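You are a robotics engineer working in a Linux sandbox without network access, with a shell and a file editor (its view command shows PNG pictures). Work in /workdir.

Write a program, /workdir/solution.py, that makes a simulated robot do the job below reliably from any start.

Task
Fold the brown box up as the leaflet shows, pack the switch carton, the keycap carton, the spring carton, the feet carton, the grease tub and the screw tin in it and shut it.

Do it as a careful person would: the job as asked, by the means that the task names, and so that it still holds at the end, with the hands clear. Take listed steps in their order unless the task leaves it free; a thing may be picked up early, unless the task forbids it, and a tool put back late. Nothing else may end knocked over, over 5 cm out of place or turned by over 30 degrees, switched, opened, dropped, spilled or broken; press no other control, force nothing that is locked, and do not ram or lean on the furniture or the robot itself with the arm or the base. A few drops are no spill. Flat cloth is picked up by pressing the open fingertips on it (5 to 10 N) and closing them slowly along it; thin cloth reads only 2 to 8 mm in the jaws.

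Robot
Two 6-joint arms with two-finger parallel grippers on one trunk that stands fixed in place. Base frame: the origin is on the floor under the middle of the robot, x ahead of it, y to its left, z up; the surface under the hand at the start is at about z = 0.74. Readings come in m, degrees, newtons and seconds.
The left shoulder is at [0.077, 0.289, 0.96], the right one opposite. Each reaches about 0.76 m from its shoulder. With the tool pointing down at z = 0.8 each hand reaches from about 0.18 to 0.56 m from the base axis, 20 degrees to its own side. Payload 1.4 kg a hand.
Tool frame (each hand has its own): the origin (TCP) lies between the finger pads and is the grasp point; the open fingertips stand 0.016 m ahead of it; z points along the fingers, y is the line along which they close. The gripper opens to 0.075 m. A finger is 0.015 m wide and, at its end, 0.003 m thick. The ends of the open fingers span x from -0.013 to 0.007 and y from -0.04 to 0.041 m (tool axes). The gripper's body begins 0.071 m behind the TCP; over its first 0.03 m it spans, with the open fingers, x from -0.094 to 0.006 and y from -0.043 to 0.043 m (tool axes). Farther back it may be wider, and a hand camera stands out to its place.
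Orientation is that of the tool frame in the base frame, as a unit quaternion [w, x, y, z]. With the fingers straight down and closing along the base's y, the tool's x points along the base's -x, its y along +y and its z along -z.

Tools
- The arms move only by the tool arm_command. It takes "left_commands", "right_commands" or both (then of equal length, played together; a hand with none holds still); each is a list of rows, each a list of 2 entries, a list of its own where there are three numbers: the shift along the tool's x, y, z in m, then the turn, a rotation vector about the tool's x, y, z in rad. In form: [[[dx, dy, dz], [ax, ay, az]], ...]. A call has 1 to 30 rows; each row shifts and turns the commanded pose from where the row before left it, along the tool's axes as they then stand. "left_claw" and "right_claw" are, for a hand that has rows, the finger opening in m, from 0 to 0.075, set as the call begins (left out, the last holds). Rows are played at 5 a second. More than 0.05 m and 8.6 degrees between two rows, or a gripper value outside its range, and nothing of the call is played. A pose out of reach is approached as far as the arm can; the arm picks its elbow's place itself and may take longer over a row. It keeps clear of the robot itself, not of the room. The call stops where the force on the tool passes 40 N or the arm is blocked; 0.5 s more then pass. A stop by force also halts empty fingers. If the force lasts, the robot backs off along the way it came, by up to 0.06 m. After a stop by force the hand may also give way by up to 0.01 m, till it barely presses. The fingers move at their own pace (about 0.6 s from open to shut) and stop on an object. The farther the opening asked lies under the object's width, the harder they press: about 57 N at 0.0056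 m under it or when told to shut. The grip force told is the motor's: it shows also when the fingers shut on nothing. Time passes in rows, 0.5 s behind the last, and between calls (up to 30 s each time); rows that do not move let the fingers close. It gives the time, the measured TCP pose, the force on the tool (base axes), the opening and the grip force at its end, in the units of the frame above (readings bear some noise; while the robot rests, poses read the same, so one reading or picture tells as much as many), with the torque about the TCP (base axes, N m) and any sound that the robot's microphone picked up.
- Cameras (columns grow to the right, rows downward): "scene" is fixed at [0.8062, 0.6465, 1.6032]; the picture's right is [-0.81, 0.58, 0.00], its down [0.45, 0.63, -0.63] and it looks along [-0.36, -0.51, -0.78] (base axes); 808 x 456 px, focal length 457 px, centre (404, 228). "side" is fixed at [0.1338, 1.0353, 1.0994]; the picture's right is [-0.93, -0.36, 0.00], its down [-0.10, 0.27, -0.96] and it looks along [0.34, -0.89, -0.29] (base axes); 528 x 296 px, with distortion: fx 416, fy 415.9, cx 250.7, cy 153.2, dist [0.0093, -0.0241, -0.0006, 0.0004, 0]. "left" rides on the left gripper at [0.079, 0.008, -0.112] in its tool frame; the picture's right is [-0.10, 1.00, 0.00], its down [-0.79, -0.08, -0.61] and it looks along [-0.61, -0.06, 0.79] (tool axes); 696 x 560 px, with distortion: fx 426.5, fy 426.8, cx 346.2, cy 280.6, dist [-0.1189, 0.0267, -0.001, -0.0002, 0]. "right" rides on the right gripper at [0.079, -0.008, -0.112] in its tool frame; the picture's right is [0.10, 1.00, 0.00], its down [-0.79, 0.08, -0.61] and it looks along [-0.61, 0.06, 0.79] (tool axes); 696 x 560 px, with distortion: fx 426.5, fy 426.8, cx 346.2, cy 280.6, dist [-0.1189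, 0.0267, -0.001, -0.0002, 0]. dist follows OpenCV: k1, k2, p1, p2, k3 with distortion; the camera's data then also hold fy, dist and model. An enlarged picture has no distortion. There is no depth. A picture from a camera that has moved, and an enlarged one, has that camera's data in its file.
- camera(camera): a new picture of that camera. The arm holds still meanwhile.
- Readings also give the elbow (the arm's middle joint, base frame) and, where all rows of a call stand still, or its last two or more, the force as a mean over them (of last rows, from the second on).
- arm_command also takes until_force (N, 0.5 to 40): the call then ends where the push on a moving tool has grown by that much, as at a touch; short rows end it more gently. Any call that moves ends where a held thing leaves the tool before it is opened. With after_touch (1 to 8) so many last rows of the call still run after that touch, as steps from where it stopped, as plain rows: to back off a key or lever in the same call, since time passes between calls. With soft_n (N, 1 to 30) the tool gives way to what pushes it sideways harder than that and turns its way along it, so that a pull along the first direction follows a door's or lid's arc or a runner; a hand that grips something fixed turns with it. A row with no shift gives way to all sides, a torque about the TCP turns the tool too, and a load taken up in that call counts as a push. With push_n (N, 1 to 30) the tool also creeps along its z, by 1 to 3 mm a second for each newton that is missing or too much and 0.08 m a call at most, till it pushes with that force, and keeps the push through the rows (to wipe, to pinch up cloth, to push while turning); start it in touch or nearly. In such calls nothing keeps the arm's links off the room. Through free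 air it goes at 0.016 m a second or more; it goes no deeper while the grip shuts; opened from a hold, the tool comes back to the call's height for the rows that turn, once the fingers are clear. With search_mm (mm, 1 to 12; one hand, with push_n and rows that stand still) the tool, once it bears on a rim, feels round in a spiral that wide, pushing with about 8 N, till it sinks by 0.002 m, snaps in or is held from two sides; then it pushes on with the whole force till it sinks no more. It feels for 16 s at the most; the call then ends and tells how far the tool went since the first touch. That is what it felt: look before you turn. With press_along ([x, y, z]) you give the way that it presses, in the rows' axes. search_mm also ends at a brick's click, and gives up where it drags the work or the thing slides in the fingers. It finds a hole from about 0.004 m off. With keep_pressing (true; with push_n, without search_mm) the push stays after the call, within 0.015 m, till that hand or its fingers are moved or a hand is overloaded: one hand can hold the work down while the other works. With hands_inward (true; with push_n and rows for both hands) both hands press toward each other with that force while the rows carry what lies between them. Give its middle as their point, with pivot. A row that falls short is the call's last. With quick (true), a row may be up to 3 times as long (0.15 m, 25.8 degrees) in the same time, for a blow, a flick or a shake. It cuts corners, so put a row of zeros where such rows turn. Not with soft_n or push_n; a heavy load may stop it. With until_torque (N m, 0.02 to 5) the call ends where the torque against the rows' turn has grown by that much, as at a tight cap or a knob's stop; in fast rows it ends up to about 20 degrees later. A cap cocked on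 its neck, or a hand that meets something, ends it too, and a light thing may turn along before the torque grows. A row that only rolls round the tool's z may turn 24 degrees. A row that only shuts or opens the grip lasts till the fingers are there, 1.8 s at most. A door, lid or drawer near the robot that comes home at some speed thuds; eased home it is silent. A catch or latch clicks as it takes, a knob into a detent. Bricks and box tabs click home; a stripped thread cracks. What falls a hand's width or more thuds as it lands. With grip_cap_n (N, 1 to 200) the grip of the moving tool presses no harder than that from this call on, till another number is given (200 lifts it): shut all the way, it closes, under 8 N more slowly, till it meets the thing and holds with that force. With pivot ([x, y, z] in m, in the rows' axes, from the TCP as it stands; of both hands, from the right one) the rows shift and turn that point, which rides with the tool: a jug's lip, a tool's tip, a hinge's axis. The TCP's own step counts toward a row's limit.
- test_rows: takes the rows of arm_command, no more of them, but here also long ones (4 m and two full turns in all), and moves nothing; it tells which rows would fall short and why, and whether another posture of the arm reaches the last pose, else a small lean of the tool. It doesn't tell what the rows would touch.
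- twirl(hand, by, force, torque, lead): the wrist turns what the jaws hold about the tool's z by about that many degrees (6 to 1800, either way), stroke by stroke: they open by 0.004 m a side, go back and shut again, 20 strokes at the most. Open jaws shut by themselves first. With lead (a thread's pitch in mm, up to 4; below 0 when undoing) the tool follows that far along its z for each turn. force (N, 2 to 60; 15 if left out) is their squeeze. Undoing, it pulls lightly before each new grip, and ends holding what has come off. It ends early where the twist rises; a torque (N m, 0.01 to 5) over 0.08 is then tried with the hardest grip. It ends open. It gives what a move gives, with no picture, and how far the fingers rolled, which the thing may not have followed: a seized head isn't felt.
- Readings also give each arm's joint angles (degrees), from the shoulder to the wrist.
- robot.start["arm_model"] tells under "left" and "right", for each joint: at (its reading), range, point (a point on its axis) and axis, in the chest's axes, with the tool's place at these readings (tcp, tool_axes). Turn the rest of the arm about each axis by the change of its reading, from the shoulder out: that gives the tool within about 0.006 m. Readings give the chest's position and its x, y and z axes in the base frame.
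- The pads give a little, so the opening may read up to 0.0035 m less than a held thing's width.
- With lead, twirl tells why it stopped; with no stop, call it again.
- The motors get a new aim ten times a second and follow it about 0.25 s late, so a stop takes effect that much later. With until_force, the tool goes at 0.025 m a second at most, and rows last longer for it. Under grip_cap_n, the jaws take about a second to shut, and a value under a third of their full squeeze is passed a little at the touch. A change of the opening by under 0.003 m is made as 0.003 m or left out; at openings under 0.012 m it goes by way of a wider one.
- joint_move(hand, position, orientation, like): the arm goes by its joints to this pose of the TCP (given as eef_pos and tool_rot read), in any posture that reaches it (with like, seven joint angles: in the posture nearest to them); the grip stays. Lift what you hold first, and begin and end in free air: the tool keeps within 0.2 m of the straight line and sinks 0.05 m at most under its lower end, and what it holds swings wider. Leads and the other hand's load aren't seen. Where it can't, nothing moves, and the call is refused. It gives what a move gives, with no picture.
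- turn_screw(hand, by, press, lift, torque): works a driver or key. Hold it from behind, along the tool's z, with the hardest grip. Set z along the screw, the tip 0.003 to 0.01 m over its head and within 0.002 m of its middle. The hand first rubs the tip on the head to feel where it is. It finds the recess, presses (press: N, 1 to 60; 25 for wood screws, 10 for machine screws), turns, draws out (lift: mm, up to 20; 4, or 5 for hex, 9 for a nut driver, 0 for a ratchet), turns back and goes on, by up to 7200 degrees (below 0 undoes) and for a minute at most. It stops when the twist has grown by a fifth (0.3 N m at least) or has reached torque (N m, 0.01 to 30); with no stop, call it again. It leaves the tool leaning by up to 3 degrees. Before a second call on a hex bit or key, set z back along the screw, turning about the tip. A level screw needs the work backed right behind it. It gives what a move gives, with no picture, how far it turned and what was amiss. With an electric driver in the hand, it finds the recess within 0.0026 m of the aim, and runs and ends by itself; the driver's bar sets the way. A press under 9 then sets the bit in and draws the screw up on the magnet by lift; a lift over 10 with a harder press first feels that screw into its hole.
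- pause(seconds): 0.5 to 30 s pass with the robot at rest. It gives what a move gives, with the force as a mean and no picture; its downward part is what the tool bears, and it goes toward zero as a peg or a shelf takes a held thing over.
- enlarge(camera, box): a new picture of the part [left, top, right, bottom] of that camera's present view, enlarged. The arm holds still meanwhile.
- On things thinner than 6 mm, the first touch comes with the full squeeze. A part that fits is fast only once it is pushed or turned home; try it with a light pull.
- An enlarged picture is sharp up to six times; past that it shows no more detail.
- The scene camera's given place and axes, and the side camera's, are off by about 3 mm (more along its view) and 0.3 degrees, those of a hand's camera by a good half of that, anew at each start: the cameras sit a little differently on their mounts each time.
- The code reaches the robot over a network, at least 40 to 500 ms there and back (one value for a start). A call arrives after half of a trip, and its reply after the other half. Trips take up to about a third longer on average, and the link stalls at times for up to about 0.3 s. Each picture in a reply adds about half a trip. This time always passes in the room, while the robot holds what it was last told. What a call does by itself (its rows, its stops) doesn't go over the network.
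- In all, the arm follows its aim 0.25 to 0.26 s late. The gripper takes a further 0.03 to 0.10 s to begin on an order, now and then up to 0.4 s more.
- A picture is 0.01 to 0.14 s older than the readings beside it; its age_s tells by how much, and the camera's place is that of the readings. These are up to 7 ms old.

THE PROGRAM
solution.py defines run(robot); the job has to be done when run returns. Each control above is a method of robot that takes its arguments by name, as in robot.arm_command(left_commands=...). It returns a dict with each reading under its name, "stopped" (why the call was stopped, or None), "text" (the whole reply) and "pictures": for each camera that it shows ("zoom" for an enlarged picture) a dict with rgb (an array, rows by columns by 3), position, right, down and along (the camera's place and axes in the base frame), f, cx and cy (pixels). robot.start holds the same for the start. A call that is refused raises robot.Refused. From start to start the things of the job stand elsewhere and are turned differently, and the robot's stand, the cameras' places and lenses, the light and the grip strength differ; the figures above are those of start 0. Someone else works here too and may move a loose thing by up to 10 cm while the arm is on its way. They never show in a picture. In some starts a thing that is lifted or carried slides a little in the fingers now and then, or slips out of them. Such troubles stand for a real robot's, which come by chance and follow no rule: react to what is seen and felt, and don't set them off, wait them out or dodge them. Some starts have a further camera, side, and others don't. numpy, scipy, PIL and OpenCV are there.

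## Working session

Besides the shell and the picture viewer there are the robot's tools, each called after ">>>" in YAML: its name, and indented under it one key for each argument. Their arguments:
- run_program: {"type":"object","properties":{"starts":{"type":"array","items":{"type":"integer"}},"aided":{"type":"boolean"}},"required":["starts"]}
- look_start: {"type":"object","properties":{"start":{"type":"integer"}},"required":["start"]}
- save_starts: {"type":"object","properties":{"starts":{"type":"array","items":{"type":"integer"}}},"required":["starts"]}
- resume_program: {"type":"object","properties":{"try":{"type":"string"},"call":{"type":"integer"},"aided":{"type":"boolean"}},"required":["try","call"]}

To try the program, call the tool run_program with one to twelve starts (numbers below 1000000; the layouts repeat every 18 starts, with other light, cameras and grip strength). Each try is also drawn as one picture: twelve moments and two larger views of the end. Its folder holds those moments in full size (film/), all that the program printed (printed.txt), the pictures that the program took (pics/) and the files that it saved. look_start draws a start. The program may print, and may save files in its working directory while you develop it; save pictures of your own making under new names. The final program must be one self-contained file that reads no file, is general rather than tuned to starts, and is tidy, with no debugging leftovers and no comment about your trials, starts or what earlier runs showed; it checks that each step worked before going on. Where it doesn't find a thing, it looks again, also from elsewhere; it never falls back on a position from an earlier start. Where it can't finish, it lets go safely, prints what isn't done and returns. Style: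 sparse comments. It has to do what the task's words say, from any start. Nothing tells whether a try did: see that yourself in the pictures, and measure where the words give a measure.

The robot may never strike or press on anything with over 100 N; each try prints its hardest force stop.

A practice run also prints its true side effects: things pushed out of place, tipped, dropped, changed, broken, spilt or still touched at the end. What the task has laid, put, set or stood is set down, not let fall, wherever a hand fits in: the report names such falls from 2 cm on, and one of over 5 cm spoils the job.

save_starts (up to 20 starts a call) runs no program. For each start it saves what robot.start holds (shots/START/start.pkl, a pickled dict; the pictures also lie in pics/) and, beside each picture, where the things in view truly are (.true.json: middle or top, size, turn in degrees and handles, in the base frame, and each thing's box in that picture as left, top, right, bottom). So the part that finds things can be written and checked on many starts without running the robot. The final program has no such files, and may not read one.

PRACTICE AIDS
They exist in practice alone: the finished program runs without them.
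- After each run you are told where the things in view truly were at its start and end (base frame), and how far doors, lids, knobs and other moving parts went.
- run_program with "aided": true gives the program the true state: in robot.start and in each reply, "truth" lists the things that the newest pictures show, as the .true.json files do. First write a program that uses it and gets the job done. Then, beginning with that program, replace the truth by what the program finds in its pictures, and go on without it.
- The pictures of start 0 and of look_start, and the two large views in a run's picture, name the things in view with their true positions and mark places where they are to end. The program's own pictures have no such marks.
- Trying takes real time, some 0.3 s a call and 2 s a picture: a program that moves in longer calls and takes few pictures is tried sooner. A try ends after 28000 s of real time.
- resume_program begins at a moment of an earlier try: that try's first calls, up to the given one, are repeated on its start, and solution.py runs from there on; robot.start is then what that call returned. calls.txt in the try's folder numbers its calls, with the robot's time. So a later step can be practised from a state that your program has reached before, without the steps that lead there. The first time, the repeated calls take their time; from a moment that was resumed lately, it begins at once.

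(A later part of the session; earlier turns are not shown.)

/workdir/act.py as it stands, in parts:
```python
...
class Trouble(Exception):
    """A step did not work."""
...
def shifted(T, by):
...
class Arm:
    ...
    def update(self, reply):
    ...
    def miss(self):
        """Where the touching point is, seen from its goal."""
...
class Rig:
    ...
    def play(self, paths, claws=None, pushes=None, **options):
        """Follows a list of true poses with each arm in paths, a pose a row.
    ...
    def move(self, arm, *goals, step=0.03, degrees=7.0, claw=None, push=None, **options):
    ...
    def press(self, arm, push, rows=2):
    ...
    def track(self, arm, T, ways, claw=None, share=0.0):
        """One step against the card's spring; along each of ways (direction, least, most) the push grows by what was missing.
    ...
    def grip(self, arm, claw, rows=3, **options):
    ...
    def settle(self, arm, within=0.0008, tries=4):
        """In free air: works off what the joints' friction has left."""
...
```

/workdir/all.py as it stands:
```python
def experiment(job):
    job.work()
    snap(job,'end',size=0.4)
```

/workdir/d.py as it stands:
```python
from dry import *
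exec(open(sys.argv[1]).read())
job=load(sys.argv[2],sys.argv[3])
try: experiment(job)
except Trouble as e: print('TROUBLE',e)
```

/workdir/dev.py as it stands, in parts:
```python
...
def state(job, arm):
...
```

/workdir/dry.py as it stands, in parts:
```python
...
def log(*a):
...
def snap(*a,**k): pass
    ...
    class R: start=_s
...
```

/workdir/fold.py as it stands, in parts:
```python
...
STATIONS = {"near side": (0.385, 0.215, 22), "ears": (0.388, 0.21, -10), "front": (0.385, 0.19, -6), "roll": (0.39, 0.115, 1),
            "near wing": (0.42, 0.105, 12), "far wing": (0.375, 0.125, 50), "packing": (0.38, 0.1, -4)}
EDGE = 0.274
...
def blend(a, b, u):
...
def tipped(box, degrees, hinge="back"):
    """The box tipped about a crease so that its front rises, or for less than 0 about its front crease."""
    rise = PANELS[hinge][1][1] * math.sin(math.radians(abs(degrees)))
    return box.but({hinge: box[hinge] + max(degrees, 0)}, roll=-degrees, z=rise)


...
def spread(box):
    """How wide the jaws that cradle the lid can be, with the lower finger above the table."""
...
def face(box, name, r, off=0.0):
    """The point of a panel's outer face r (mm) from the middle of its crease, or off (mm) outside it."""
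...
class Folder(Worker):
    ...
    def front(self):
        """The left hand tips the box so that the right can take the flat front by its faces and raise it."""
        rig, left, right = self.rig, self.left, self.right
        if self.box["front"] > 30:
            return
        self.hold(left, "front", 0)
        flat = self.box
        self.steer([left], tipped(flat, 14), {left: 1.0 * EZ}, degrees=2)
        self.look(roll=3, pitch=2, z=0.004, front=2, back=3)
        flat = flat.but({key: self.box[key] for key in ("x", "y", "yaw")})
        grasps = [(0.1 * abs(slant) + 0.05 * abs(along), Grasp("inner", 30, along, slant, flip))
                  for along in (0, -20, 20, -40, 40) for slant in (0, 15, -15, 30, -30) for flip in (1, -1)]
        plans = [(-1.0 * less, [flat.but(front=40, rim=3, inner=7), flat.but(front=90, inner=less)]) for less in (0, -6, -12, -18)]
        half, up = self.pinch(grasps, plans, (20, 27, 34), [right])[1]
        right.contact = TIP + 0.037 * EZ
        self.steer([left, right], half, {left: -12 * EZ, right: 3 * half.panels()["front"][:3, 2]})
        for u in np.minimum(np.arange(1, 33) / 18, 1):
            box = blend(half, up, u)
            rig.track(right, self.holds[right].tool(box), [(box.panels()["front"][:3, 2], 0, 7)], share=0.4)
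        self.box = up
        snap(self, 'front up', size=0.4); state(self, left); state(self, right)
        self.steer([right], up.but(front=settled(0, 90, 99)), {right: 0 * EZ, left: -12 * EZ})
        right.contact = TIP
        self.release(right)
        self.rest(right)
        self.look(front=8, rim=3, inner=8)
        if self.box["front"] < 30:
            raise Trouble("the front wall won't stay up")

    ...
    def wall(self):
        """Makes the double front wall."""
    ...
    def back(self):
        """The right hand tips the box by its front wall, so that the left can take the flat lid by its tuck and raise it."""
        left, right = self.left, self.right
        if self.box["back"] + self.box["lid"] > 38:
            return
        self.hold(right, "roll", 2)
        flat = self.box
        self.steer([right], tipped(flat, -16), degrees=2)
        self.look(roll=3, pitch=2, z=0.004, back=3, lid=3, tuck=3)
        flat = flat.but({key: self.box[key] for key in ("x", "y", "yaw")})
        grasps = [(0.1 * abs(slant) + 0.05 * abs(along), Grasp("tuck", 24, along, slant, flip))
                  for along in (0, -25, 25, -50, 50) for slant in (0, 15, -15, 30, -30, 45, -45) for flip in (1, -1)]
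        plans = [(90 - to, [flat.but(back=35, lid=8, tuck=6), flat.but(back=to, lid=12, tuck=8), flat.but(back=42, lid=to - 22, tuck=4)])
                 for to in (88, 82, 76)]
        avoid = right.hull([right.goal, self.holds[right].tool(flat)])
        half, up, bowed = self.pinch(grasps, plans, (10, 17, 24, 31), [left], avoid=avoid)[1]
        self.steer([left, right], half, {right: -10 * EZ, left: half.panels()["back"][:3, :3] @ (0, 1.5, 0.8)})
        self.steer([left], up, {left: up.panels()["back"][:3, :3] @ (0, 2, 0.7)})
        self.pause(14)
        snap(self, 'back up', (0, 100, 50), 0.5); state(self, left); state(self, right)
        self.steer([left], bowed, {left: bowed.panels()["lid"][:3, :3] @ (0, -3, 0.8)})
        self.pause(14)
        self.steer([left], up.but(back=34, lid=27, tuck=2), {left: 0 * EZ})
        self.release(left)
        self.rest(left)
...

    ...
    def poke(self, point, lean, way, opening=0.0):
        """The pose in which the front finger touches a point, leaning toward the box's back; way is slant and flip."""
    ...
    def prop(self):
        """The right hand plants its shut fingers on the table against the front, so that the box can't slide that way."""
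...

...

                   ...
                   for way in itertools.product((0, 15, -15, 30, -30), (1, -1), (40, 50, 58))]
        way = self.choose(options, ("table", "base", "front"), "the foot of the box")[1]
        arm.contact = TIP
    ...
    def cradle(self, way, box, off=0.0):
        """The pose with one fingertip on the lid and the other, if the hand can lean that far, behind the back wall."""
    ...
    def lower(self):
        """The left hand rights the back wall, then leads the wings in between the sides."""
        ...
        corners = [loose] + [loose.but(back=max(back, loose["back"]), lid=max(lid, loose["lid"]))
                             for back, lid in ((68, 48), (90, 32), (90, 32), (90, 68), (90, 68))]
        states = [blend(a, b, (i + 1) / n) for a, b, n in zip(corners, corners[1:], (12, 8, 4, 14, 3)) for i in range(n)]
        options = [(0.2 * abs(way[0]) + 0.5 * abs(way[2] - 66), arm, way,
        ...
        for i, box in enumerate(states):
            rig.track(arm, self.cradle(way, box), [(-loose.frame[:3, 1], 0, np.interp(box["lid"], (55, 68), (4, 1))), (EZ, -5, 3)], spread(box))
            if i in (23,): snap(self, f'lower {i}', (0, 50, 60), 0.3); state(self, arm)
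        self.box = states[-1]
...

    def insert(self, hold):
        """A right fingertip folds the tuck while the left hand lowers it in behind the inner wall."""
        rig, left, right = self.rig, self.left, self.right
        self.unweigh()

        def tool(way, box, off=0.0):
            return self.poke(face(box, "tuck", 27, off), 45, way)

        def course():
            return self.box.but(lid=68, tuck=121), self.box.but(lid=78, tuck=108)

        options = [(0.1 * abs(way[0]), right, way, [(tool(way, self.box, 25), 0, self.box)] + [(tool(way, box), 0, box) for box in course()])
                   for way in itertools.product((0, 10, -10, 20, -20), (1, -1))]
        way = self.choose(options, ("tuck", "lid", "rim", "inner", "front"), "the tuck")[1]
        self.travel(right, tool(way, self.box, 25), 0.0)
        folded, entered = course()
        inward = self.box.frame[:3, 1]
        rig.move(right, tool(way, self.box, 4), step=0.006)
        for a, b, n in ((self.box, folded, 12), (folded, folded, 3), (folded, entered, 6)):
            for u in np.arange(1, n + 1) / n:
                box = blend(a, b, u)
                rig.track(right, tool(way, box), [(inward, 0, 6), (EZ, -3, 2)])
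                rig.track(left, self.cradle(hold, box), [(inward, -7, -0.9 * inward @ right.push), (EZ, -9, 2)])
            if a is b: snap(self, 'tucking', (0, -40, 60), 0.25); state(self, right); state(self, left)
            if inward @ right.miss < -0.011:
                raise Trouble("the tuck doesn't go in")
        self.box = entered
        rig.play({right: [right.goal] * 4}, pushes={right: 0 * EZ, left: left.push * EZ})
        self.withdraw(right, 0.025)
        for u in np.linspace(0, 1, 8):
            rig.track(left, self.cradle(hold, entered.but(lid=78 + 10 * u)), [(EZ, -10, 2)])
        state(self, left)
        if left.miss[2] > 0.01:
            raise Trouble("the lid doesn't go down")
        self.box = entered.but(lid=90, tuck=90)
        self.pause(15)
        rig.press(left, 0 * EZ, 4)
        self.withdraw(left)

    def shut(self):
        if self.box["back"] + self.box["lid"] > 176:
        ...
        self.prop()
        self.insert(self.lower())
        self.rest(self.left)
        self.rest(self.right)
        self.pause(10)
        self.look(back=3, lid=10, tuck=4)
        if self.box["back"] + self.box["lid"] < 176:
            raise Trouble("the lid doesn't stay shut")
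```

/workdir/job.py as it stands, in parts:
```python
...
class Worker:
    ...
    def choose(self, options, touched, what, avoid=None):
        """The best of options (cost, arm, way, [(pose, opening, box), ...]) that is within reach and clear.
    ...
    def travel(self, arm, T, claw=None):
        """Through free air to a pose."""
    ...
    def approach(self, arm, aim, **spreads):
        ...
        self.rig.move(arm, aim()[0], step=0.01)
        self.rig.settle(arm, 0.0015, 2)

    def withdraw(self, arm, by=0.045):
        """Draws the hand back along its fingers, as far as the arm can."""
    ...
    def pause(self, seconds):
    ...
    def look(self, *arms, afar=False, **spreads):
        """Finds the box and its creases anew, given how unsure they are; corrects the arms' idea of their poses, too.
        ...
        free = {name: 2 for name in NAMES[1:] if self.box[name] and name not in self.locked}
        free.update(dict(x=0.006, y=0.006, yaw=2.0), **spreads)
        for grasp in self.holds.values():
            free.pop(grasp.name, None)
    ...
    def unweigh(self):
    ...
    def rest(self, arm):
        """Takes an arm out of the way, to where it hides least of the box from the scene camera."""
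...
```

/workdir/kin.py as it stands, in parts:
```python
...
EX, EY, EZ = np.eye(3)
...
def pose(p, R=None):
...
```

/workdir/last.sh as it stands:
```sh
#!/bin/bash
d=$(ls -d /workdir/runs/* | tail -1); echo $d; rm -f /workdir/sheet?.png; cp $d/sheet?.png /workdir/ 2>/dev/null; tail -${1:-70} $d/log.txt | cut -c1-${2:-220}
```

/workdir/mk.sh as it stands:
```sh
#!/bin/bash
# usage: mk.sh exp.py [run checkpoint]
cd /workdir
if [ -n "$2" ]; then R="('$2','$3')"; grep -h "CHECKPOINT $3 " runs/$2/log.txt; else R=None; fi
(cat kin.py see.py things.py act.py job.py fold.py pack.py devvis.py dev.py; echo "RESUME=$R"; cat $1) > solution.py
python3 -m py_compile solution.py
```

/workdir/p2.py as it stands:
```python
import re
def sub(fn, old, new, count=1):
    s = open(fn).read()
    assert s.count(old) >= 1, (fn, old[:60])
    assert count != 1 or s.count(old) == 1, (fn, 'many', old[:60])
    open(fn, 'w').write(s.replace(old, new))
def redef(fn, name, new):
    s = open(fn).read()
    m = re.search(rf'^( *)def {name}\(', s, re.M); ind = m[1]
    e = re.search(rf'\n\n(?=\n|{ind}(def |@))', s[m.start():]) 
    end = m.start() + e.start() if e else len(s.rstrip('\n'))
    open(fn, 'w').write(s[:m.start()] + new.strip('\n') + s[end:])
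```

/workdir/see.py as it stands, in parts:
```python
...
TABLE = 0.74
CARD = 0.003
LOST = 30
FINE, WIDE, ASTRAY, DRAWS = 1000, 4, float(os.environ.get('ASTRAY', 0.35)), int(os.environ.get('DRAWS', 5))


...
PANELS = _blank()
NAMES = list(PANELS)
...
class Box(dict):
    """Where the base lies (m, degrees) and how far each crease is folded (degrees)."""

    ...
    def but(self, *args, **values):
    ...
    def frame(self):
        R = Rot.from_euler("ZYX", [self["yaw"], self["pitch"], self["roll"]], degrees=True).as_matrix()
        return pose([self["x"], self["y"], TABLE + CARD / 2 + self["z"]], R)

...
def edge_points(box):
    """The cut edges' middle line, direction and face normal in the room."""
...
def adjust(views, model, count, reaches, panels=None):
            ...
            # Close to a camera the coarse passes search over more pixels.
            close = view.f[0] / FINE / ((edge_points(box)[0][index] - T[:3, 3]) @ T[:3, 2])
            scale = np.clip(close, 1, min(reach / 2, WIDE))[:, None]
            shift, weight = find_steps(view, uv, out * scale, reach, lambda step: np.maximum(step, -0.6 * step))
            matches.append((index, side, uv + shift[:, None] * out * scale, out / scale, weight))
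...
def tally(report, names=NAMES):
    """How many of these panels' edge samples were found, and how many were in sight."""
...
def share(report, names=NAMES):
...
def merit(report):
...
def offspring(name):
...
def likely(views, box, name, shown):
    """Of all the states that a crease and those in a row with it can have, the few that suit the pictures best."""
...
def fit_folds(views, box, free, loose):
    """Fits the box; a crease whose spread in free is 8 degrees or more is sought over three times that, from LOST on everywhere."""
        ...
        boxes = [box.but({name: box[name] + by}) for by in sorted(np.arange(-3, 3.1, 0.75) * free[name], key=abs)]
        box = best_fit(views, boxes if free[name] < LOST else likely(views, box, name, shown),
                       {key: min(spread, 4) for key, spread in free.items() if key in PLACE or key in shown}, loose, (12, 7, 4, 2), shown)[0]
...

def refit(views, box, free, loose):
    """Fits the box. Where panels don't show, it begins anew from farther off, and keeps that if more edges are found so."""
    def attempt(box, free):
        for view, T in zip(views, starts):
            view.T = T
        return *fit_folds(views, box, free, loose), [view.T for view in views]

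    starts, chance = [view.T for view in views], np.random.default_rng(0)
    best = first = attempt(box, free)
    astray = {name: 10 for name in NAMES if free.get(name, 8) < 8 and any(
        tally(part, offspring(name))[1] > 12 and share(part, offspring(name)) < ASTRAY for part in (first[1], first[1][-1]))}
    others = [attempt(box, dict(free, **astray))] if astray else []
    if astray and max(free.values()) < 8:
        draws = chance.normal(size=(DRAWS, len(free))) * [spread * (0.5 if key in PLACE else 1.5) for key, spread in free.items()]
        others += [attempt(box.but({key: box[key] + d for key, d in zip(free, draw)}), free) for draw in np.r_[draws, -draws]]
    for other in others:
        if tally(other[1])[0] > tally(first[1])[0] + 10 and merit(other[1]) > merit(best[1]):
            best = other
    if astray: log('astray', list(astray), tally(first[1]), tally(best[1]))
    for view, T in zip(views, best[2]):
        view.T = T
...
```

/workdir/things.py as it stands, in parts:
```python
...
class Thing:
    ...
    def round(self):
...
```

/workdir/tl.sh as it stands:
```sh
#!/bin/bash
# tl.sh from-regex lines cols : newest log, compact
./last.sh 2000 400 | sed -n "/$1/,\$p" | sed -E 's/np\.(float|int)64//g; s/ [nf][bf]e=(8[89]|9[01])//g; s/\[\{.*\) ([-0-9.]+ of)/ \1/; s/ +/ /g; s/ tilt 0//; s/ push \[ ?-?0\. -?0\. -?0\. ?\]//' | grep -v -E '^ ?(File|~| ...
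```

View /workdir/tmp.png

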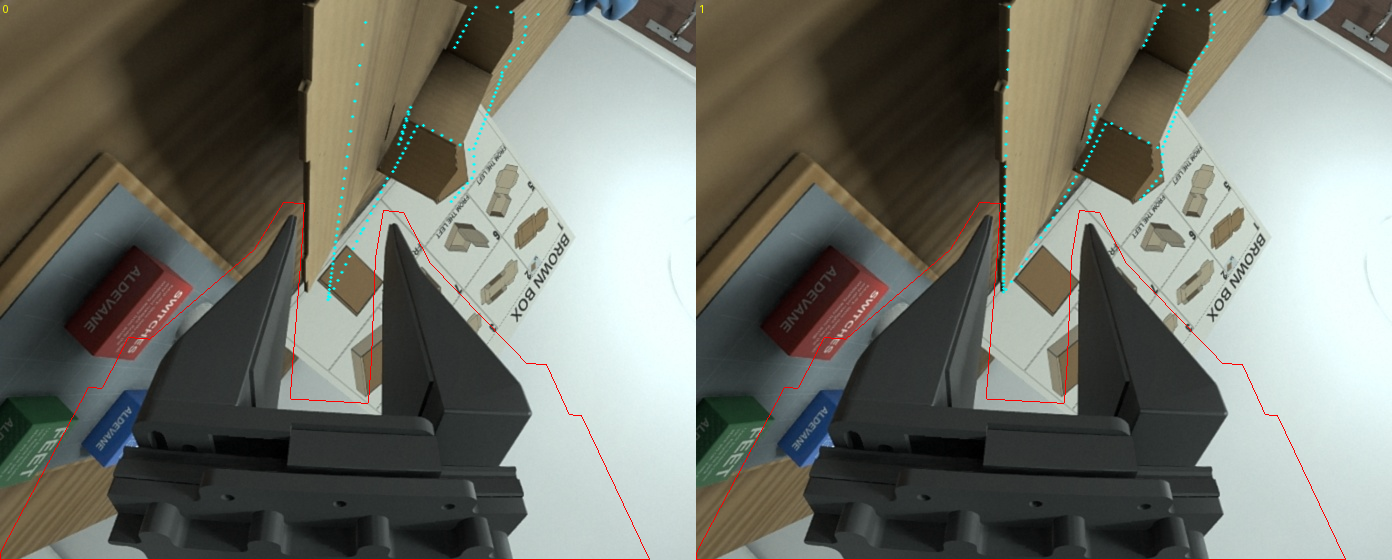

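```bash
cd /workdir && python3 - <<'EOF'
from p2 import *
redef('see.py','refit','''def refit(views, box, free, loose):
    """Fits the box. Creases whose panels don't show are sought more widely, and moved if more edges are found so."""
    def attempt(free):
        for view, T in zip(views, starts):
            view.T = T
        return *fit_folds(views, box, free, loose), [view.T for view in views]

    starts = [view.T for view in views]
    best = attempt(free)
    astray = {name: 10 for name in NAMES if free.get(name, 8) < 8
              and tally(best[1], offspring(name))[1] > 12 and share(best[1], offspring(name)) < 0.35}
    if astray:
        other = attempt(dict(free, **astray))
        log('astray', list(astray), tally(best[1]), tally(other[1]))
        if tally(other[1])[0] > tally(best[1])[0] + 10 and merit(other[1]) > merit(best[1]):
            best = other
    for view, T in zip(views, best[2]):
        view.T = T
    return best[:2]
''')
sub('see.py', "FINE, WIDE, ASTRAY, DRAWS = 1000, 4, float(os.environ.get('ASTRAY', 0.35)), int(os.environ.get('DRAWS', 5))\n", "")
sub('see.py', """            close = view.f[0] / FINE / ((edge_points(box)[0][index] - T[:3, 3]) @ T[:3, 2])
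            scale = np.clip(close, 1, min(reach / 2, WIDE))[:, None]
""", """            per_mm = view.f[0] / 1000 / ((edge_points(box)[0][index] - T[:3, 3]) @ T[:3, 2])
            scale = np.clip(per_mm, 1, min(reach / 2, 4))[:, None]
""")
sub('see.py', '''    """Where the base lies (m, degrees) and how far each crease is folded (degrees)."""''', '''    """Where the base lies (m, degrees; z is that of its lower edge) and how far each crease is folded (degrees)."""''')
sub('see.py', """        return pose([self["x"], self["y"], TABLE + CARD / 2 + self["z"]], R)""", """        return pose([self["x"], self["y"], TABLE + CARD / 2 + self["z"] + HALF * abs(R[2, 1])], R)""")
sub('see.py', "CARD = 0.003\n", "CARD = 0.003\nHALF = 0.0815\n")
sub('fold.py', "rise = PANELS[hinge][1][1] * math.sin", "rise = (PANELS[hinge][1][1] - HALF) * math.sin")
sub('fold.py', "self.look(roll=3, pitch=2, z=0.004, front=2, back=3)", "self.look(roll=3, pitch=2, z=0.002, front=1, back=3)")
sub('fold.py', "self.look(roll=3, pitch=2, z=0.004, back=3, lid=3, tuck=3)", "self.look(roll=3, pitch=2, z=0.002, back=3, lid=3, tuck=3)")
sub('job.py', """        free.update(dict(x=0.006, y=0.006, yaw=2.0), **spreads)
""", """        free.update(dict(x=0.006, y=0.006, yaw=2.0), **dict(z=0.002, roll=1.0) if self.box["roll"] else {})
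        free.update(spreads)
""")
sub('pack.py', """        rig.settle(arm, 0.0015, 2)
        rig.grip(arm, 0.0, 7, grip_cap_n=20)""", """        if arm.miss[2] > 0.002:
            rig.move(arm, shifted(arm.goal, -min(arm.miss[2], 0.008) * EZ), step=0.004)
        rig.grip(arm, 0.0, 7, grip_cap_n=20)""")
redef('fold.py','insert','''    def insert(self, hold):
        """A right fingertip folds the tuck and guides it while the left hand lowers it in behind the inner wall."""
        rig, left, right = self.rig, self.left, self.right
        self.unweigh()
        folded, entered = self.box.but(lid=61, tuck=124), self.box.but(lid=78, tuck=108)

        def tool(way, box, off=0.0):
            return self.poke(face(box, "tuck", np.interp(box["lid"], (68, 78), (32, 27)), off), 45, way)

        options = [(0.1 * abs(way[0]), right, way, [(tool(way, self.box, 25), 0, self.box)] + [(tool(way, box), 0, box) for box in (folded, entered)])
                   for way in itertools.product((0, 10, -10, 20, -20), (1, -1))]
        way = self.choose(options, ("tuck", "lid", "rim", "inner", "front"), "the tuck")[1]
        self.travel(right, tool(way, self.box, 25), 0.0)
        inward = self.box.frame[:3, 1]
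        rig.move(right, tool(way, self.box, 4), step=0.006)
        for a, b, n in ((self.box, folded, 12), (folded, folded, 2), (folded, entered, 9)):
            for u in np.arange(1, n + 1) / n:
                box = blend(a, b, u)
                rig.track(right, tool(way, box), [(inward, 0, 6), (EZ, -3, 2)])
                rig.track(left, self.cradle(hold, box, 2), [(inward, -7, -0.9 * inward @ right.push), (EZ, -9, 2)])
            if a is not self.box: snap(self, 'tucking', (0, -40, 60), 0.25); state(self, right); state(self, left)
            if inward @ right.miss < -0.011:
                raise Trouble("the tuck doesn't go in")
        self.box = entered
        rig.play({right: [right.goal] * 4}, pushes={right: 0 * EZ, left: left.push * EZ})
        self.withdraw(right, 0.025)

    def close(self, hold):
        """The left hand presses the lid level."""
        rig, arm = self.rig, self.left
        for lid in np.linspace(self.box["lid"], 90, 9):
            rig.track(arm, self.cradle(hold, self.box.but(lid=lid)), [(EZ, -10, 2)])
        state(self, arm)
        if arm.miss[2] > 0.012:
            raise Trouble("the lid doesn't go down")
        self.box.update(lid=90, tuck=90)
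        self.pause(15)
        rig.press(arm, 0 * EZ, 4)
        self.withdraw(arm)
''')
sub('fold.py', "for back, lid in ((68, 48), (90, 32), (90, 32), (90, 68), (90, 68))]", "for back, lid in ((68, 48), (90, 32), (90, 32), (90, 61), (90, 61))]")
sub('fold.py', "(12, 8, 4, 14, 3))", "(12, 8, 4, 11, 2))")
sub('fold.py', """            rig.track(arm, self.cradle(way, box), [(-loose.frame[:3, 1], 0, np.interp(box["lid"], (55, 68), (4, 1))), (EZ, -5, 3)], spread(box))
""", """            rig.track(arm, self.cradle(way, box, 1), [(-loose.frame[:3, 1], 0, np.interp(box["lid"], (50, 61), (4, 1.5))), (EZ, -5, 3)], spread(box))
""")
sub('fold.py', """        self.insert(self.lower())
        self.rest(self.left)
        self.rest(self.right)
        self.pause(10)
        self.look(back=3, lid=10, tuck=4)
        if self.box["back"] + self.box["lid"] < 176:
""", """        hold = self.lower()
        if self.box["lid"] < 76:
            self.insert(hold)
        self.unweigh()
        self.close(hold)
        self.rest(self.left)
        self.rest(self.right)
        self.pause(10)
        self.look(self.right, afar=True, back=LOST, lid=4, tuck=4)
        if self.box["back"] + self.box["lid"] < 176:
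""")
EOF
cat dry.py | head -70; cat dr.sh
```

```text
import pickle,time,sys
exec(''.join(open(f'/workdir/{n}.py').read() for n in ('kin','see','things','act','job','fold','pack','devvis')))
QUIET=False; ROWS=4
def log(*a):
    if not QUIET: print(*[str(x).replace('np.float64','').replace('np.int64','')[:70] for x in a])
def snap(*a,**k): pass
fine=state=tilt=check=save=keep=snap
def _send(self,aims,claws,**o):
    for a,c in claws.items(): a.claw=c; a.opening=max(c,0.002)
    for a in aims: a.q=a.want.copy(); a.told=aims[a][-1]
Rig.send=_send
def _swing(self,arm,T): arm.q=arm.plan([T])[0]; arm.restart(); arm.adrift=False
Rig.swing=_swing
Rig.call=lambda self,*a,**k: None
Job.look=lambda self,*a,**k: None
Job.grips=lambda self,arm: True
_s=pickle.load(open('/workdir/shots/4/start.pkl','rb'))
def fresh(box,seed=None):
    class R: start=_s
    job=Job(R); job.box=box
    for a in (job.left,job.right):
        if seed is not None: a.zero=np.radians(np.random.default_rng(seed+(a is job.left)*999).normal(size=6)*[0.5,0.8,1,1.5,1,1.5])
        job.rig.swing(a,job.home(a))
    return job
EARS={n:89 for n in NAMES if n.endswith(' ear')}
def load(run,name):
    d=pickle.load(open(f'/workdir/runs/{run}/ck_{name}.pkl','rb'))
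    class Fake: start=d['start']
    job=Job(Fake)
    for n,a in job.rig.arms.items(): a.__dict__.update(d['arms'][n])
    for n,T in d['fixed'].items(): job.rig.fixed[n].T=T
    for k,(kind,v) in d['job'].items(): setattr(job,k,Box(v) if kind=='Box' else job.rig.arms[v] if kind=='Arm' else Grasp(*v) if kind=='Grasp' else {n:Thing(*t) for n,t in v.items()} if kind=='Things' else {job.rig.arms[n]: Grasp(*t) for n, t in v.items()} if kind == 'Holds' else v)
    return job
WHY=['body/table','fingers/table','bones/table','platform','far','stock','card/body','card/bones','card/fingers','self','oh/hand','oh/bones','ob/hand','ob/bones']+['thing']*6
_choose=Worker.choose
def _verbose(self,options,touched,what,avoid=None):
    try: return _choose(self,options,touched,what,avoid)
    except Trouble:
        if QUIET or not what: raise
        rows=[]
        for cost,arm,way,keys in options:
            rooms=[arm.room(arm.joints(T)) for T,_,_ in keys]
            rows.append((-min(rooms),len(rows),arm,way,keys,rooms))
        for _,_,arm,way,keys,rooms in sorted(rows)[:ROWS]:
            g=[]
            for T,o,b in keys:
                v=self.gap(arm,arm.joints(T),o,b,touched,avoid); g.append(f'{1000*v:.0f}'+(':'+WHY[self.why] if v<0.006 else ''))
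            print('   ',arm.name,str(way)[:50].replace('np.float64',''),np.round(rooms).astype(int),' '.join(g))
        raise
Worker.choose=_verbose
Rig.clicks=2
def _seat(self,_l=Job.seat):
    self.rig.clicks=2; _l(self)
Job.seat=_seat

_route=Worker.route
def _timed(self,arm,goal,opening):
    t=time.time(); p=_route(self,arm,goal,opening)
    if not QUIET: print('      route',arm.name,len(p),'rows, direct',len(stride(arm.want,goal,0.028)),round(time.time()-t,1),'s')
    return p
Worker.route=_timed

def put_things(job,n):
    T=json.load(open(f'/workdir/shots/{n}/pics/000_scene.true.json')); T=T if isinstance(T,list) else T['things']
    for t in T:
        if t['name'] in SIZES: job.loose[t['name']]=Thing(t['name'],pose(t['centre'],rot(EZ,t['yaw'])))
import json
def _spot(self,name,near):
    if name not in self.loose: self.note(self._placed)
    return True
#!/bin/bash
# usage: dr.sh last first_seed n
cd /workdir; h=$(( $3 / 2 ))
OMP_NUM_THREADS=1 timeout 570 python3 t36.py $1 $(seq $2 $(( $2 + h - 1 ))) > o1.txt 2>&1 &
OMP_NUM_THREADS=1 timeout 570 python3 t36.py $1 $(seq $(( $2 + h )) $(( $2 + $3 - 1 ))) > o2.txt 2>&1; wait
grep -hv "^Trouble\|^The box" o1.txt o2.txt | sed "s/'//g; s/ carton//g" | cut -c1-260
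```

```bash
cd /workdir && python3 - <<'EOF'
from p2 import *
sub('see.py', "boxes if free[name] < LOST else likely(views, box, name, shown),", "boxes if free[name] < LOST else [box] + likely(views, box, name, shown),")
EOF
./mk.sh all.py 080_start10 12
```

```text
CHECKPOINT 12 call 721
```

>>> resume_program:
  try: "080_start10"
  call: 721
  aided: true

```text
start 10: the program ran to its end; ended at 1704 s after 121 calls; force stops 0; side effects: none; picture: runs/081_start10/film.png
truly, at the start (base frame, m): brown box middle [0.475, 0.222, 0.741], turned 22.0 degrees; switch carton middle [0.387, -0.063, 0.762], turned -102.0 degrees; brown box inside top [0.475, 0.223, 0.743], turned 22.0 degrees; keycap carton middle [0.464, -0.161, 0.763], turned -102.0 degrees; spring carton middle [0.573, -0.102, 0.761], turned -102.0 degrees; feet carton middle [0.371, -0.142, 0.761], turned -102.0 degrees; grease tub middle [0.48, -0.083, 0.762], turned -102.0 degrees; screw tin middle [0.557, -0.18, 0.761], turned -102.0 degrees; brown box left side middle [0.357, 0.173, 0.741], turned to 0.0 degrees (shut 90.0, open 0.0); brown box left front ear middle [0.398, 0.074, 0.741], turned to -0.0 degrees (shut 90.0, open 0.0); brown box left back ear middle [0.316, 0.272, 0.741], turned to 0.0 degrees (shut 90.0, open 0.0); spare parts board middle [0.472, -0.122, 0.746], turned -102.0 degrees; brown box front wall middle [0.517, 0.122, 0.741], turned to -0.0 degrees (shut 90.0, open 0.0); brown box back wall middle [0.434, 0.322, 0.741], turned to -0.0 degrees (shut 90.0, open 0.0); brown box wall top middle [0.528, 0.094, 0.741], turned to -0.0 degrees (shut 90.0, open 0.0); brown box left lid wing middle [0.285, 0.376, 0.741], turned to 0.0 degrees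 (shut 90.0, open 0.0)
truly, at the end (base frame, m): brown box middle [0.402, 0.106, 0.741], turned -4.0 degrees; switch carton middle [0.446, 0.134, 0.753], turned -93.0 degrees; brown box inside top [0.402, 0.108, 0.743], turned -4.0 degrees; keycap carton middle [0.355, 0.14, 0.754], turned 175.0 degrees; spring carton middle [0.405, 0.145, 0.752], turned -94.0 degrees; feet carton middle [0.346, 0.086, 0.752], turned 176.0 degrees; grease tub middle [0.449, 0.08, 0.753], turned -15.0 degrees; screw tin middle [0.401, 0.089, 0.752], turned -180.0 degrees; brown box left back ear middle [0.334, 0.189, 0.768], turned to 89.7 degrees (shut 90.0, open 0.0); spare parts board middle [0.472, -0.122, 0.746], turned -102.0 degrees; brown box back wall middle [0.407, 0.189, 0.768], turned to 87.7 degrees (shut 90.0, open 0.0); brown box wall top middle [0.397, 0.028, 0.795], turned to 87.7 degrees (shut 90.0, open 0.0); brown box left front ear middle [0.325, 0.032, 0.768], turned to 89.6 degrees (shut 90.0, open 0.0); brown box front wall middle [0.397, 0.024, 0.768], turned to 89.5 degrees (shut 90.0, open 0.0); brown box inner wall middle [0.397, 0.032, 0.769], turned to 91.5 degrees (shut 90.0, open 0.0); brown box lid flap middle [0.397, 0.036, 0.77], turned to 86.7 degrees (shut 90.0, open 0.0)
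truly, parts that move: brown box left side turns from 90 (shut) to 0 (open) degrees: 0 at the start, 0 to 147.1 on the way, 89.1 at the end; brown box left front ear turns from 90 (shut) to 0 (open) degrees: -0 at the start, -26.4 to 151.2 on the way, 89.6 at the end; brown box left back ear turns from 90 (shut) to 0 (open) degrees: 0 at the start, -26.7 to 151.6 on the way, 89.7 at the end; brown box front wall turns from 90 (shut) to 0 (open) degrees: -0 at the start, -1.9 to 90.5 on the way, 89.5 at the end; brown box back wall turns from 90 (shut) to 0 (open) degrees: -0 at the start, -1.5 to 90.6 on the way, 87.7 at the end; brown box wall top turns from 90 (shut) to 0 (open) degrees: -0 at the start, -0.5 to 98.5 on the way, 87.7 at the end; brown box left lid wing turns from 90 (shut) to 0 (open) degrees: 0 at the start, 0 to 148.2 on the way, 88.1 at the end; brown box lid turns from 90 (shut) to 0 (open) degrees: 0 at the start, -0.6 to 93.1 on the way, 93.1 at the end
The box is folded, packed and shut.
```

```bash
cd /workdir && ./tl.sh . 30 200; ./mk.sh all.py 080_start8 2
```

```text
/workdir/runs/081_start10
choose the foot of the box right (0, 1, 40) 5.9 of 16
look 724 0.44/214 0.24/80 [-0.3 -0. -1. ] err -21.1 -2.5 -0.7 rim=82/88 inner=98/92
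choose the lid's back left (-10, 1, 66) 5.9 of 13
[0] lower 23 | x 0.4009 y 0.1031 yaw -3.5 z 0.741 front=90 inner=92 rim=88 back=87 lid=38
 left tip [-0. 66.7 74.1] lag [-0. -1.5 0.4] F [0.7 1.1 0.6] open 67.9 grip 0.3
choose the tuck right (0, 1) -7.5 of 5
[1] tucking | x 0.4014 y 0.1041 yaw -3.3 z 0.741 tuck=112 back=85 lid=70 rim=88 inner=92 front=90
 right tip [ 2.1 -53.8 95.5] lag [ 2.1 -2.7 0.3] push [-0. 4.3 -0.4] F [-0.6 -7.7 1.3] open 0.0 grip 0.0
 left tip [-2.4 53.4 66.3] lag [-2.4 -2.4 0.9] push [-0. -3.9 -1.6] F [0.2 4.6 1.2] open 67.9 grip 0.3
[2] tucking | x 0.4014 y 0.1047 yaw -3.3 z 0.741 rim=88 tuck=106 inner=92 front=90 back=87 lid=83
 right tip [ 1.7 -66.5 55.7] lag [ 1.7 0.5 -2.1] push [-0. 3.8 -0.7] F [-0.2 -3.1 -0.6] open 0.0 grip 0.0
 left tip [-3.4 47.6 59. ] lag [-3.4 -2.6 1.9] push [-0. -3.4 -3.3] F [-1.3 4.6 2.7] open 67.8 grip 0.2
 left tip [-3.1 48.1 51.3] lag [-3.1 0.1 2.4] push [ 0. 0. -3.4] F [-1.8 2.9 8. ] open 67.6 grip 0.0
choose a place to look from right [[-0.5987 -0.7915 0.1228 0.3 ]
 [-0. -8.4 of 375
astray ['lid'] [ 88.46 165. ] [ 87.24 155. ]
look 841 0.70/80 0.38/85 [-0.1 0.7 0.6] err -21.2 -1.1 0.3 rim=82/88 inner=98/92 back=90/88 lid=90/? tuck=90/87
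CHECKPOINT 13 call 841
[3] end | x 0.4019 y 0.1061 yaw -3.5 z 0.741 back=88 rim=88 front=90 inner=92 tuck=87
CHECKPOINT 2 call 284
```

>>> resume_program:
  try: "080_start8"
  call: 284
  aided: true

```text
start 8: the program ran to its end; ended at 1775 s after 513 calls; force stops 0; side effects: none; picture: runs/082_start8/film.png
truly, at the start (base frame, m): brown box middle [0.481, 0.198, 0.741], turned 18.0 degrees; switch carton middle [0.391, -0.085, 0.762], turned -86.0 degrees; brown box inside top [0.481, 0.2, 0.743], turned 18.0 degrees; keycap carton middle [0.491, -0.158, 0.763], turned -86.0 degrees; spring carton middle [0.581, -0.072, 0.761], turned -86.0 degrees; feet carton middle [0.397, -0.165, 0.761], turned -86.0 degrees; grease tub middle [0.486, -0.078, 0.762], turned -86.0 degrees; screw tin middle [0.586, -0.152, 0.761], turned -86.0 degrees; brown box left side middle [0.359, 0.159, 0.741], turned to 0.0 degrees (shut 90.0, open 0.0); brown box left front ear middle [0.393, 0.057, 0.741], turned to -0.0 degrees (shut 90.0, open 0.0); brown box left back ear middle [0.326, 0.261, 0.741], turned to 0.0 degrees (shut 90.0, open 0.0); brown box front wall middle [0.515, 0.095, 0.741], turned to -0.0 degrees (shut 90.0, open 0.0); brown box wall top middle [0.524, 0.067, 0.741], turned to -0.0 degrees (shut 90.0, open 0.0); brown box inner wall middle [0.533, 0.039, 0.741], turned to -0.0 degrees (shut 90.0, open 0.0); brown box back wall middle [0.448, 0.301, 0.741], turned to -0.0 degrees (shut 90.0, open 0.0); brown box left lid wing middle [0.303, 0.366, 0.741], turned to 0.0 degrees (shut 90.0, open 0.0)
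truly, at the end (base frame, m): brown box middle [0.381, 0.091, 0.741], turned -5.0 degrees; switch carton middle [0.425, 0.118, 0.753], turned -95.0 degrees; brown box inside top [0.382, 0.093, 0.743], turned -5.0 degrees; keycap carton middle [0.327, 0.13, 0.754], turned -96.0 degrees; spring carton middle [0.387, 0.127, 0.752], turned -95.0 degrees; feet carton middle [0.325, 0.072, 0.752], turned -5.0 degrees; grease tub middle [0.426, 0.066, 0.753], turned 0.0 degrees; screw tin middle [0.383, 0.073, 0.752], turned -134.0 degrees; brown box wall top middle [0.374, 0.013, 0.795], turned to 87.8 degrees (shut 90.0, open 0.0); spare parts board middle [0.489, -0.118, 0.746], turned -86.0 degrees; brown box left front ear middle [0.302, 0.02, 0.768], turned to 89.6 degrees (shut 90.0, open 0.0); brown box front wall middle [0.374, 0.009, 0.768], turned to 89.5 degrees (shut 90.0, open 0.0); brown box inner wall middle [0.374, 0.017, 0.769], turned to 91.4 degrees (shut 90.0, open 0.0); brown box right front ear middle [0.446, 0.006, 0.768], turned to 89.6 degrees (shut 90.0, open 0.0); brown box left lid wing middle [0.302, 0.281, 0.819], turned to 89.6 degrees (shut 90.0, open 0.0); brown box left side middle [0.28, 0.101, 0.768], turned to 89.1 degrees (shut 90.0, open 0.0)
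truly, parts that move: brown box left side turns from 90 (shut) to 0 (open) degrees: 0 at the start, 0 to 145.3 on the way, 89.1 at the end; brown box left front ear turns from 90 (shut) to 0 (open) degrees: -0 at the start, -21.2 to 151.6 on the way, 89.6 at the end; brown box left back ear turns from 90 (shut) to 0 (open) degrees: 0 at the start, -21.5 to 151.3 on the way, 89.6 at the end; brown box front wall turns from 90 (shut) to 0 (open) degrees: -0 at the start, -1 to 90.9 on the way, 89.5 at the end; brown box wall top turns from 90 (shut) to 0 (open) degrees: -0 at the start, -0.2 to 97.2 on the way, 87.8 at the end; brown box inner wall turns from 90 (shut) to 0 (open) degrees: -0 at the start, -0 to 111.9 on the way, 91.4 at the end; brown box back wall turns from 90 (shut) to 0 (open) degrees: -0 at the start, -0.8 to 12 on the way, 12 at the end; brown box left lid wing turns from 90 (shut) to 0 (open) degrees: 0 at the start, 0 to 151.6 on the way, 89.6 at the end
Trouble shutting the box: no hand gets at the foot of the box.
Trouble shutting the box: no hand gets at the foot of the box.
Trouble shutting the box: no hand gets at the foot of the box.
Trouble shutting the box: no hand gets at the foot of the box.
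Trouble shutting the box: no hand gets at the foot of the box.
Not done: shutting the box.
```

```bash
cd /workdir && python3 sum.py 1 'TROUBLE|Traceback|Error|TEXT|astray'; ./tl.sh 'CHECKPOINT 12' 30 200
```

```text
== 082_start8 rolled:414 3:450 4:492 5:551 6:581 7:615 8:638 9:661 10:681 11:704 12:727
   astray ['inner'] [174.03 269.  ] [164.54 267.  ]
   astray ['front', 'rim', 'inner'] [224.62 335.  ] [243.39 343.  ]
   astray ['rim', 'inner', 'near'] [161.22 272.  ] [170.22 258.  ]
      TEXT 436 heard: click, click
   astray ['near wing'] [197.41 323.  ] [203.99 324.  ]
   TROUBLE shutting the box no hand gets at the foot of the box
   TROUBLE shutting the box no hand gets at the foot of the box
   TROUBLE shutting the box no hand gets at the foot of the box
   TROUBLE shutting the box no hand gets at the foot of the box
   TROUBLE shutting the box no hand gets at the foot of the box
CHECKPOINT 12 call 727
TROUBLE shutting the box no hand gets at the foot of the box
[10] trouble | x 0.3813 y 0.0909 yaw -5.3 z 0.741 rim=88 inner=91 front=90 near=89 far=89
 left tip [-116.1 303.7 252.6] lag [11.3 -3.4 -2.6] F [ 0. -0.2 0. ] open 26.3 grip 0.1
 right tip [ -3.2 -17.6 88.2] lag [0.8 0.4 0.3] F [-0.5 -0.1 -1. ] open 75.1 grip 0.2
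choose a place to look from left [[-0.2531 0.8884 0.383 0.27 ]
 [ 0. -6.5 of 356
choose a place to look from right [[-0.1228 -0.9848 0.1228 0.3 ]
 [-0. -3.2 of 354
look 742 0.67/265 0.57/238 0.46/215 [-0.5 0.1 -0.7] err 0.6 8.8 1.0 rim=82/88 back=12/? lid=28/28 tuck=64/62 nbe=101/90
TROUBLE shutting the box no hand gets at the foot of the box
[11] trouble | x 0.3810 y 0.0910 yaw -5.0 z 0.741 tuck=62 near wing=90 lid=28 far wing=93 rim=88
 left tip [-115.7 307.1 252.5] lag [12.3 0.2 -2.2] F [0.5 0.9 0. ] open 46.2 grip 0.0
 right tip [ -56.9 -311.3 248.8] lag [-0.6 2.4 0.7] F [ 1.6 -0.5 0.6] open 75.1 grip 0.1
choose a place to look from left [[-0.2531 0.8884 0.383 0.27 ]
 [ 0. -6.5 of 356
choose a place to look from right [[-0.1228 -0.9848 0.1228 0.3 ]
 [-0. -3.3 of 355
look 757 0.69/264 0.64/211 0.52/206 [-0.9 0.3 -0.4] err -1.0 9.3 0.7 rim=82/88 back=10/? lid=31/28 tuck=58/62 nbe=101/90
TROUBLE shutting the box no hand gets at the foot of the box
[12] trouble | x 0.3810 y 0.0910 yaw -5.0 z 0.741 tuck=62 near wing=90 lid=28 far wing=93 rim=88
 left tip [-116.8 306.7 252. ] lag [10.8 0.5 -3.4] F [ 0.2 -0.1 -0.8] open 66.2 grip 0.0
 right tip [ -54.6 -312.2 249.1] lag [0.9 2.3 1.2] F [ 0.3 0.2 -0.2] open 75.1 grip 0.0
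choose a place to look from left [[-0.2531 0.8884 0.383 0.27 ]
 [ 0. -6.7 of 356
choose a place to look from right [[-0.1228 -0.9848 0.1228 0.3 ]
 [-0. -3.3 of 354
look 772 0.65/265 0.62/206 0.45/214 [-0.6 0.7 -0.4] err -0.9 9.3 0.8 rim=82/88 back=12/? lid=28/28 tuck=63/62 nbe=101/90
TROUBLE shutting the box no hand gets at the foot of the box
[13] trouble | x 0.3810 y 0.0910 yaw -5.0 z 0.741 tuck=62 near wing=90 lid=28 far wing=93 rim=88
```

```bash
cd /workdir && cat > e91.py <<'EOF'
def experiment(job):
    print(job.offset, job.stock, {k: round(v,3) for k,v in job.box.items()})
    job.prop()
EOF
python3 d.py e91.py 082_start8 12; cat t36.py | head -60
```

```text
[ 0.0052 -0.011   0.    ] 0.014 {'x': np.float64(0.382), 'y': np.float64(0.099), 'yaw': np.float64(-3.911), 'z': 0, 'roll': 0, 'pitch': 0, 'front': 90.0, 'rim': 82, 'inner': 98, 'back': np.float64(12.436), 'lid': np.float64(27.486), 'tuck': np.float64(62.764), 'near': 90, 'near front ear': 90, 'near back ear': np.float64(100.505), 'near wing': np.float64(88.816), 'far': 90, 'far front ear': 90, 'far back ear': np.float64(88.546), 'far wing': np.float64(93.777)}
    right (-15, 1, 40) [47 48] 19 1:stock
    right (0, 1, 50) [44 42] 20 -2:stock
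    right (-15, 1, 50) [42 47] 19 -2:stock
    right (0, 1, 40) [42 40] 21 -0:stock
TROUBLE no hand gets at the foot of the box
import dry
from dry import *
dry.QUIET=not os.environ.get('V') if (os:=__import__('os')) else 0
def truth(n):
    T=json.load(open(f'/workdir/shots/{n}/pics/000_scene.true.json')); T=T if isinstance(T,list) else T['things']
    b=[t for t in T if t['name']=='brown box'][0]
    return Box(x=b['centre'][0]+rng.normal()*0.005,y=b['centre'][1]+rng.normal()*0.005,yaw=b['yaw']+rng.normal())
def look(self,arm=None,**sp):
    b=self.box; k=1 if sp and not (arm and arm.now[2,3]>0 and False) else 0.7
    if self.holds: k=0.3
    self.box=b.but(x=b['x']+k*0.002*rng.normal(),y=b['y']+k*0.002*rng.normal(),yaw=b['yaw']+k*0.6*rng.normal())
    for n,s in sp.items():
        if n in NAMES and s>=5 and n not in self.locked and self.box[n]>20:
            self.box[n]+=rng.uniform(-5,3) if self.box[n]<80 or 'wing' in n or 'ear' in n else rng.uniform(-2,2)
Job.look=look
_carry=Job.carry
def carry(self,arm,place):
    b=self.box; _carry(self,arm,place)
    if self.box is not b and sys._getframe(1).f_code.co_name!='side':
        b=self.box; self.box=b.but(x=b['x']+0.003*rng.normal(),y=b['y']+0.003*rng.normal(),yaw=b['yaw']+1.2*rng.normal())
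Job.carry=carry
_back=Job.back
def back(self):
    _back(self); self.box.update(back=32+rng.uniform(-7,7),lid=27+rng.uniform(-7,7))
Job.back=back
_tuck=Job.tuck
def tuck(self):
    _tuck(self); self.box.update(back=27+rng.uniform(-5,5),lid=26+rng.uniform(-5,5))
Job.tuck=tuck
_ch=Worker.choose
def ch(self,options,touched,what,avoid=None):
    try: return _ch(self,options,touched,what,avoid)
    except NoWay: MISS.append(what[4:18]) if not any(k in what for k in SIZES) else 0; raise
Worker.choose=ch
last=int(sys.argv[1])
for n in map(int,sys.argv[2:]):
    t=time.time(); rng=np.random.default_rng(n); MISS=[]
    job=fresh(truth(n%18),n); job.first=1; job.last=last
    job.stocktake=lambda: None if job.loose or job.packed else put_things(job,[4,n%18][all(k in open(f'/workdir/shots/{n%18}/pics/000_scene.true.json').read() for k in SIZES)])
    try: job.work(); print(n,'ok',round(time.time()-t),MISS,' '.join(f'{k[:2]}({1000*v.middle[0]:.0f},{1000*v.middle[1]:.0f})' for k,v in job.packed.items()),flush=True)
    except Trouble as e: print(n,'TROUBLE',job.first,e,MISS,{k:round(float(v),3) for k,v in job.box.items() if k in PLACE[:3] or (k not in job.locked and abs(v)>3)},flush=True)
```

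```bash
cd /workdir && python3 - <<'EOF'
from p2 import *
sub('fold.py', '"packing": (0.38, 0.1, -4)', '"packing": (0.38, 0.11, -4)')
sub('fold.py', 'way = self.choose(options, ("table", "base", "front"), "the foot of the box")[1]', 'way = self.choose(options, ["table", "base", "front"] + ["board"] * self.troubled, "the foot of the box")[1]')
sub('t36.py', "job.first=1; job.last=last", "job.first=1; job.last=last; job.offset=np.array([rng.uniform(-0.005,0.02),rng.uniform(-0.011,0.011),0]); job.box['x']-=job.offset[0]; job.box['y']-=job.offset[1]")
sub('t36.py', "self.box.update(back=27+rng.uniform(-5,5),lid=26+rng.uniform(-5,5))", "self.box.update(back=21+rng.uniform(-10,10),lid=24+rng.uniform(-7,7))")
sub('t36.py', "def look(self,arm=None,**sp):", "def look(self,arm=None,*more,afar=False,**sp):")
EOF
./dr.sh 13 0 14; grep -h "^Trouble" o1.txt o2.txt | sort | uniq -c
```

```text
0 ok 81 [] sw(45,31) ke(-57,29) sp(-3,35) fe(-55,-25) gr(49,-26) sc(-7,-17)
1 ok 90 [] sw(42,26) ke(-54,26) sp(-4,36) fe(-56,-21) gr(49,-28) sc(-3,-18)
2 ok 93 [ace to hold th, ace to hold th] sw(43,30) ke(-57,29) sp(-2,36) fe(-56,-23) gr(45,-24) sc(-6,-15)
3 ok 86 [ace to hold th] sw(41,26) ke(-55,29) sp(-3,36) fe(-56,-24) gr(48,-28) sc(-1,-19)
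4 ok 91 [ace to hold th] sw(43,30) ke(-58,28) sp(-5,38) fe(-56,-24) gr(49,-26) sc(-5,-18)
5 ok 77 [ace to hold th, ace to hold th] sw(41,27) ke(-56,31) sp(-5,34) fe(-57,-25) gr(48,-27) sc(-5,-18)
7 TROUBLE 13 no hand gets at the lids back ["lids back"] {x: 0.386, y: 0.114, yaw: -2.724, back: 12.014, lid: 21.741, tuck: 68.022}
8 ok 85 [] sw(35,20) ke(-57,21) sp(-11,27) fe(-54,-24) gr(44,-35) sc(-3,-20)
9 ok 90 [ace to hold th, ace to hold th] sw(45,30) ke(-56,26) sp(-6,39) fe(-57,-24) gr(48,-26) sc(-2,-19)
10 ok 83 [] sw(42,29) ke(-58,28) sp(-3,33) fe(-56,-25) gr(48,-25) sc(-3,-17)
11 ok 87 [ace to hold th, ace to hold th] sw(42,31) ke(-55,26) sp(-4,36) fe(-59,-22) gr(47,-22) sc(-5,-19)
12 ok 83 [ace to hold th, ace to hold th] sw(39,24) ke(-56,28) sp(-4,25) fe(-55,-22) gr(46,-27) sc(-4,-23)
      1 Trouble shutting the box: no hand gets at the lid's back.
```

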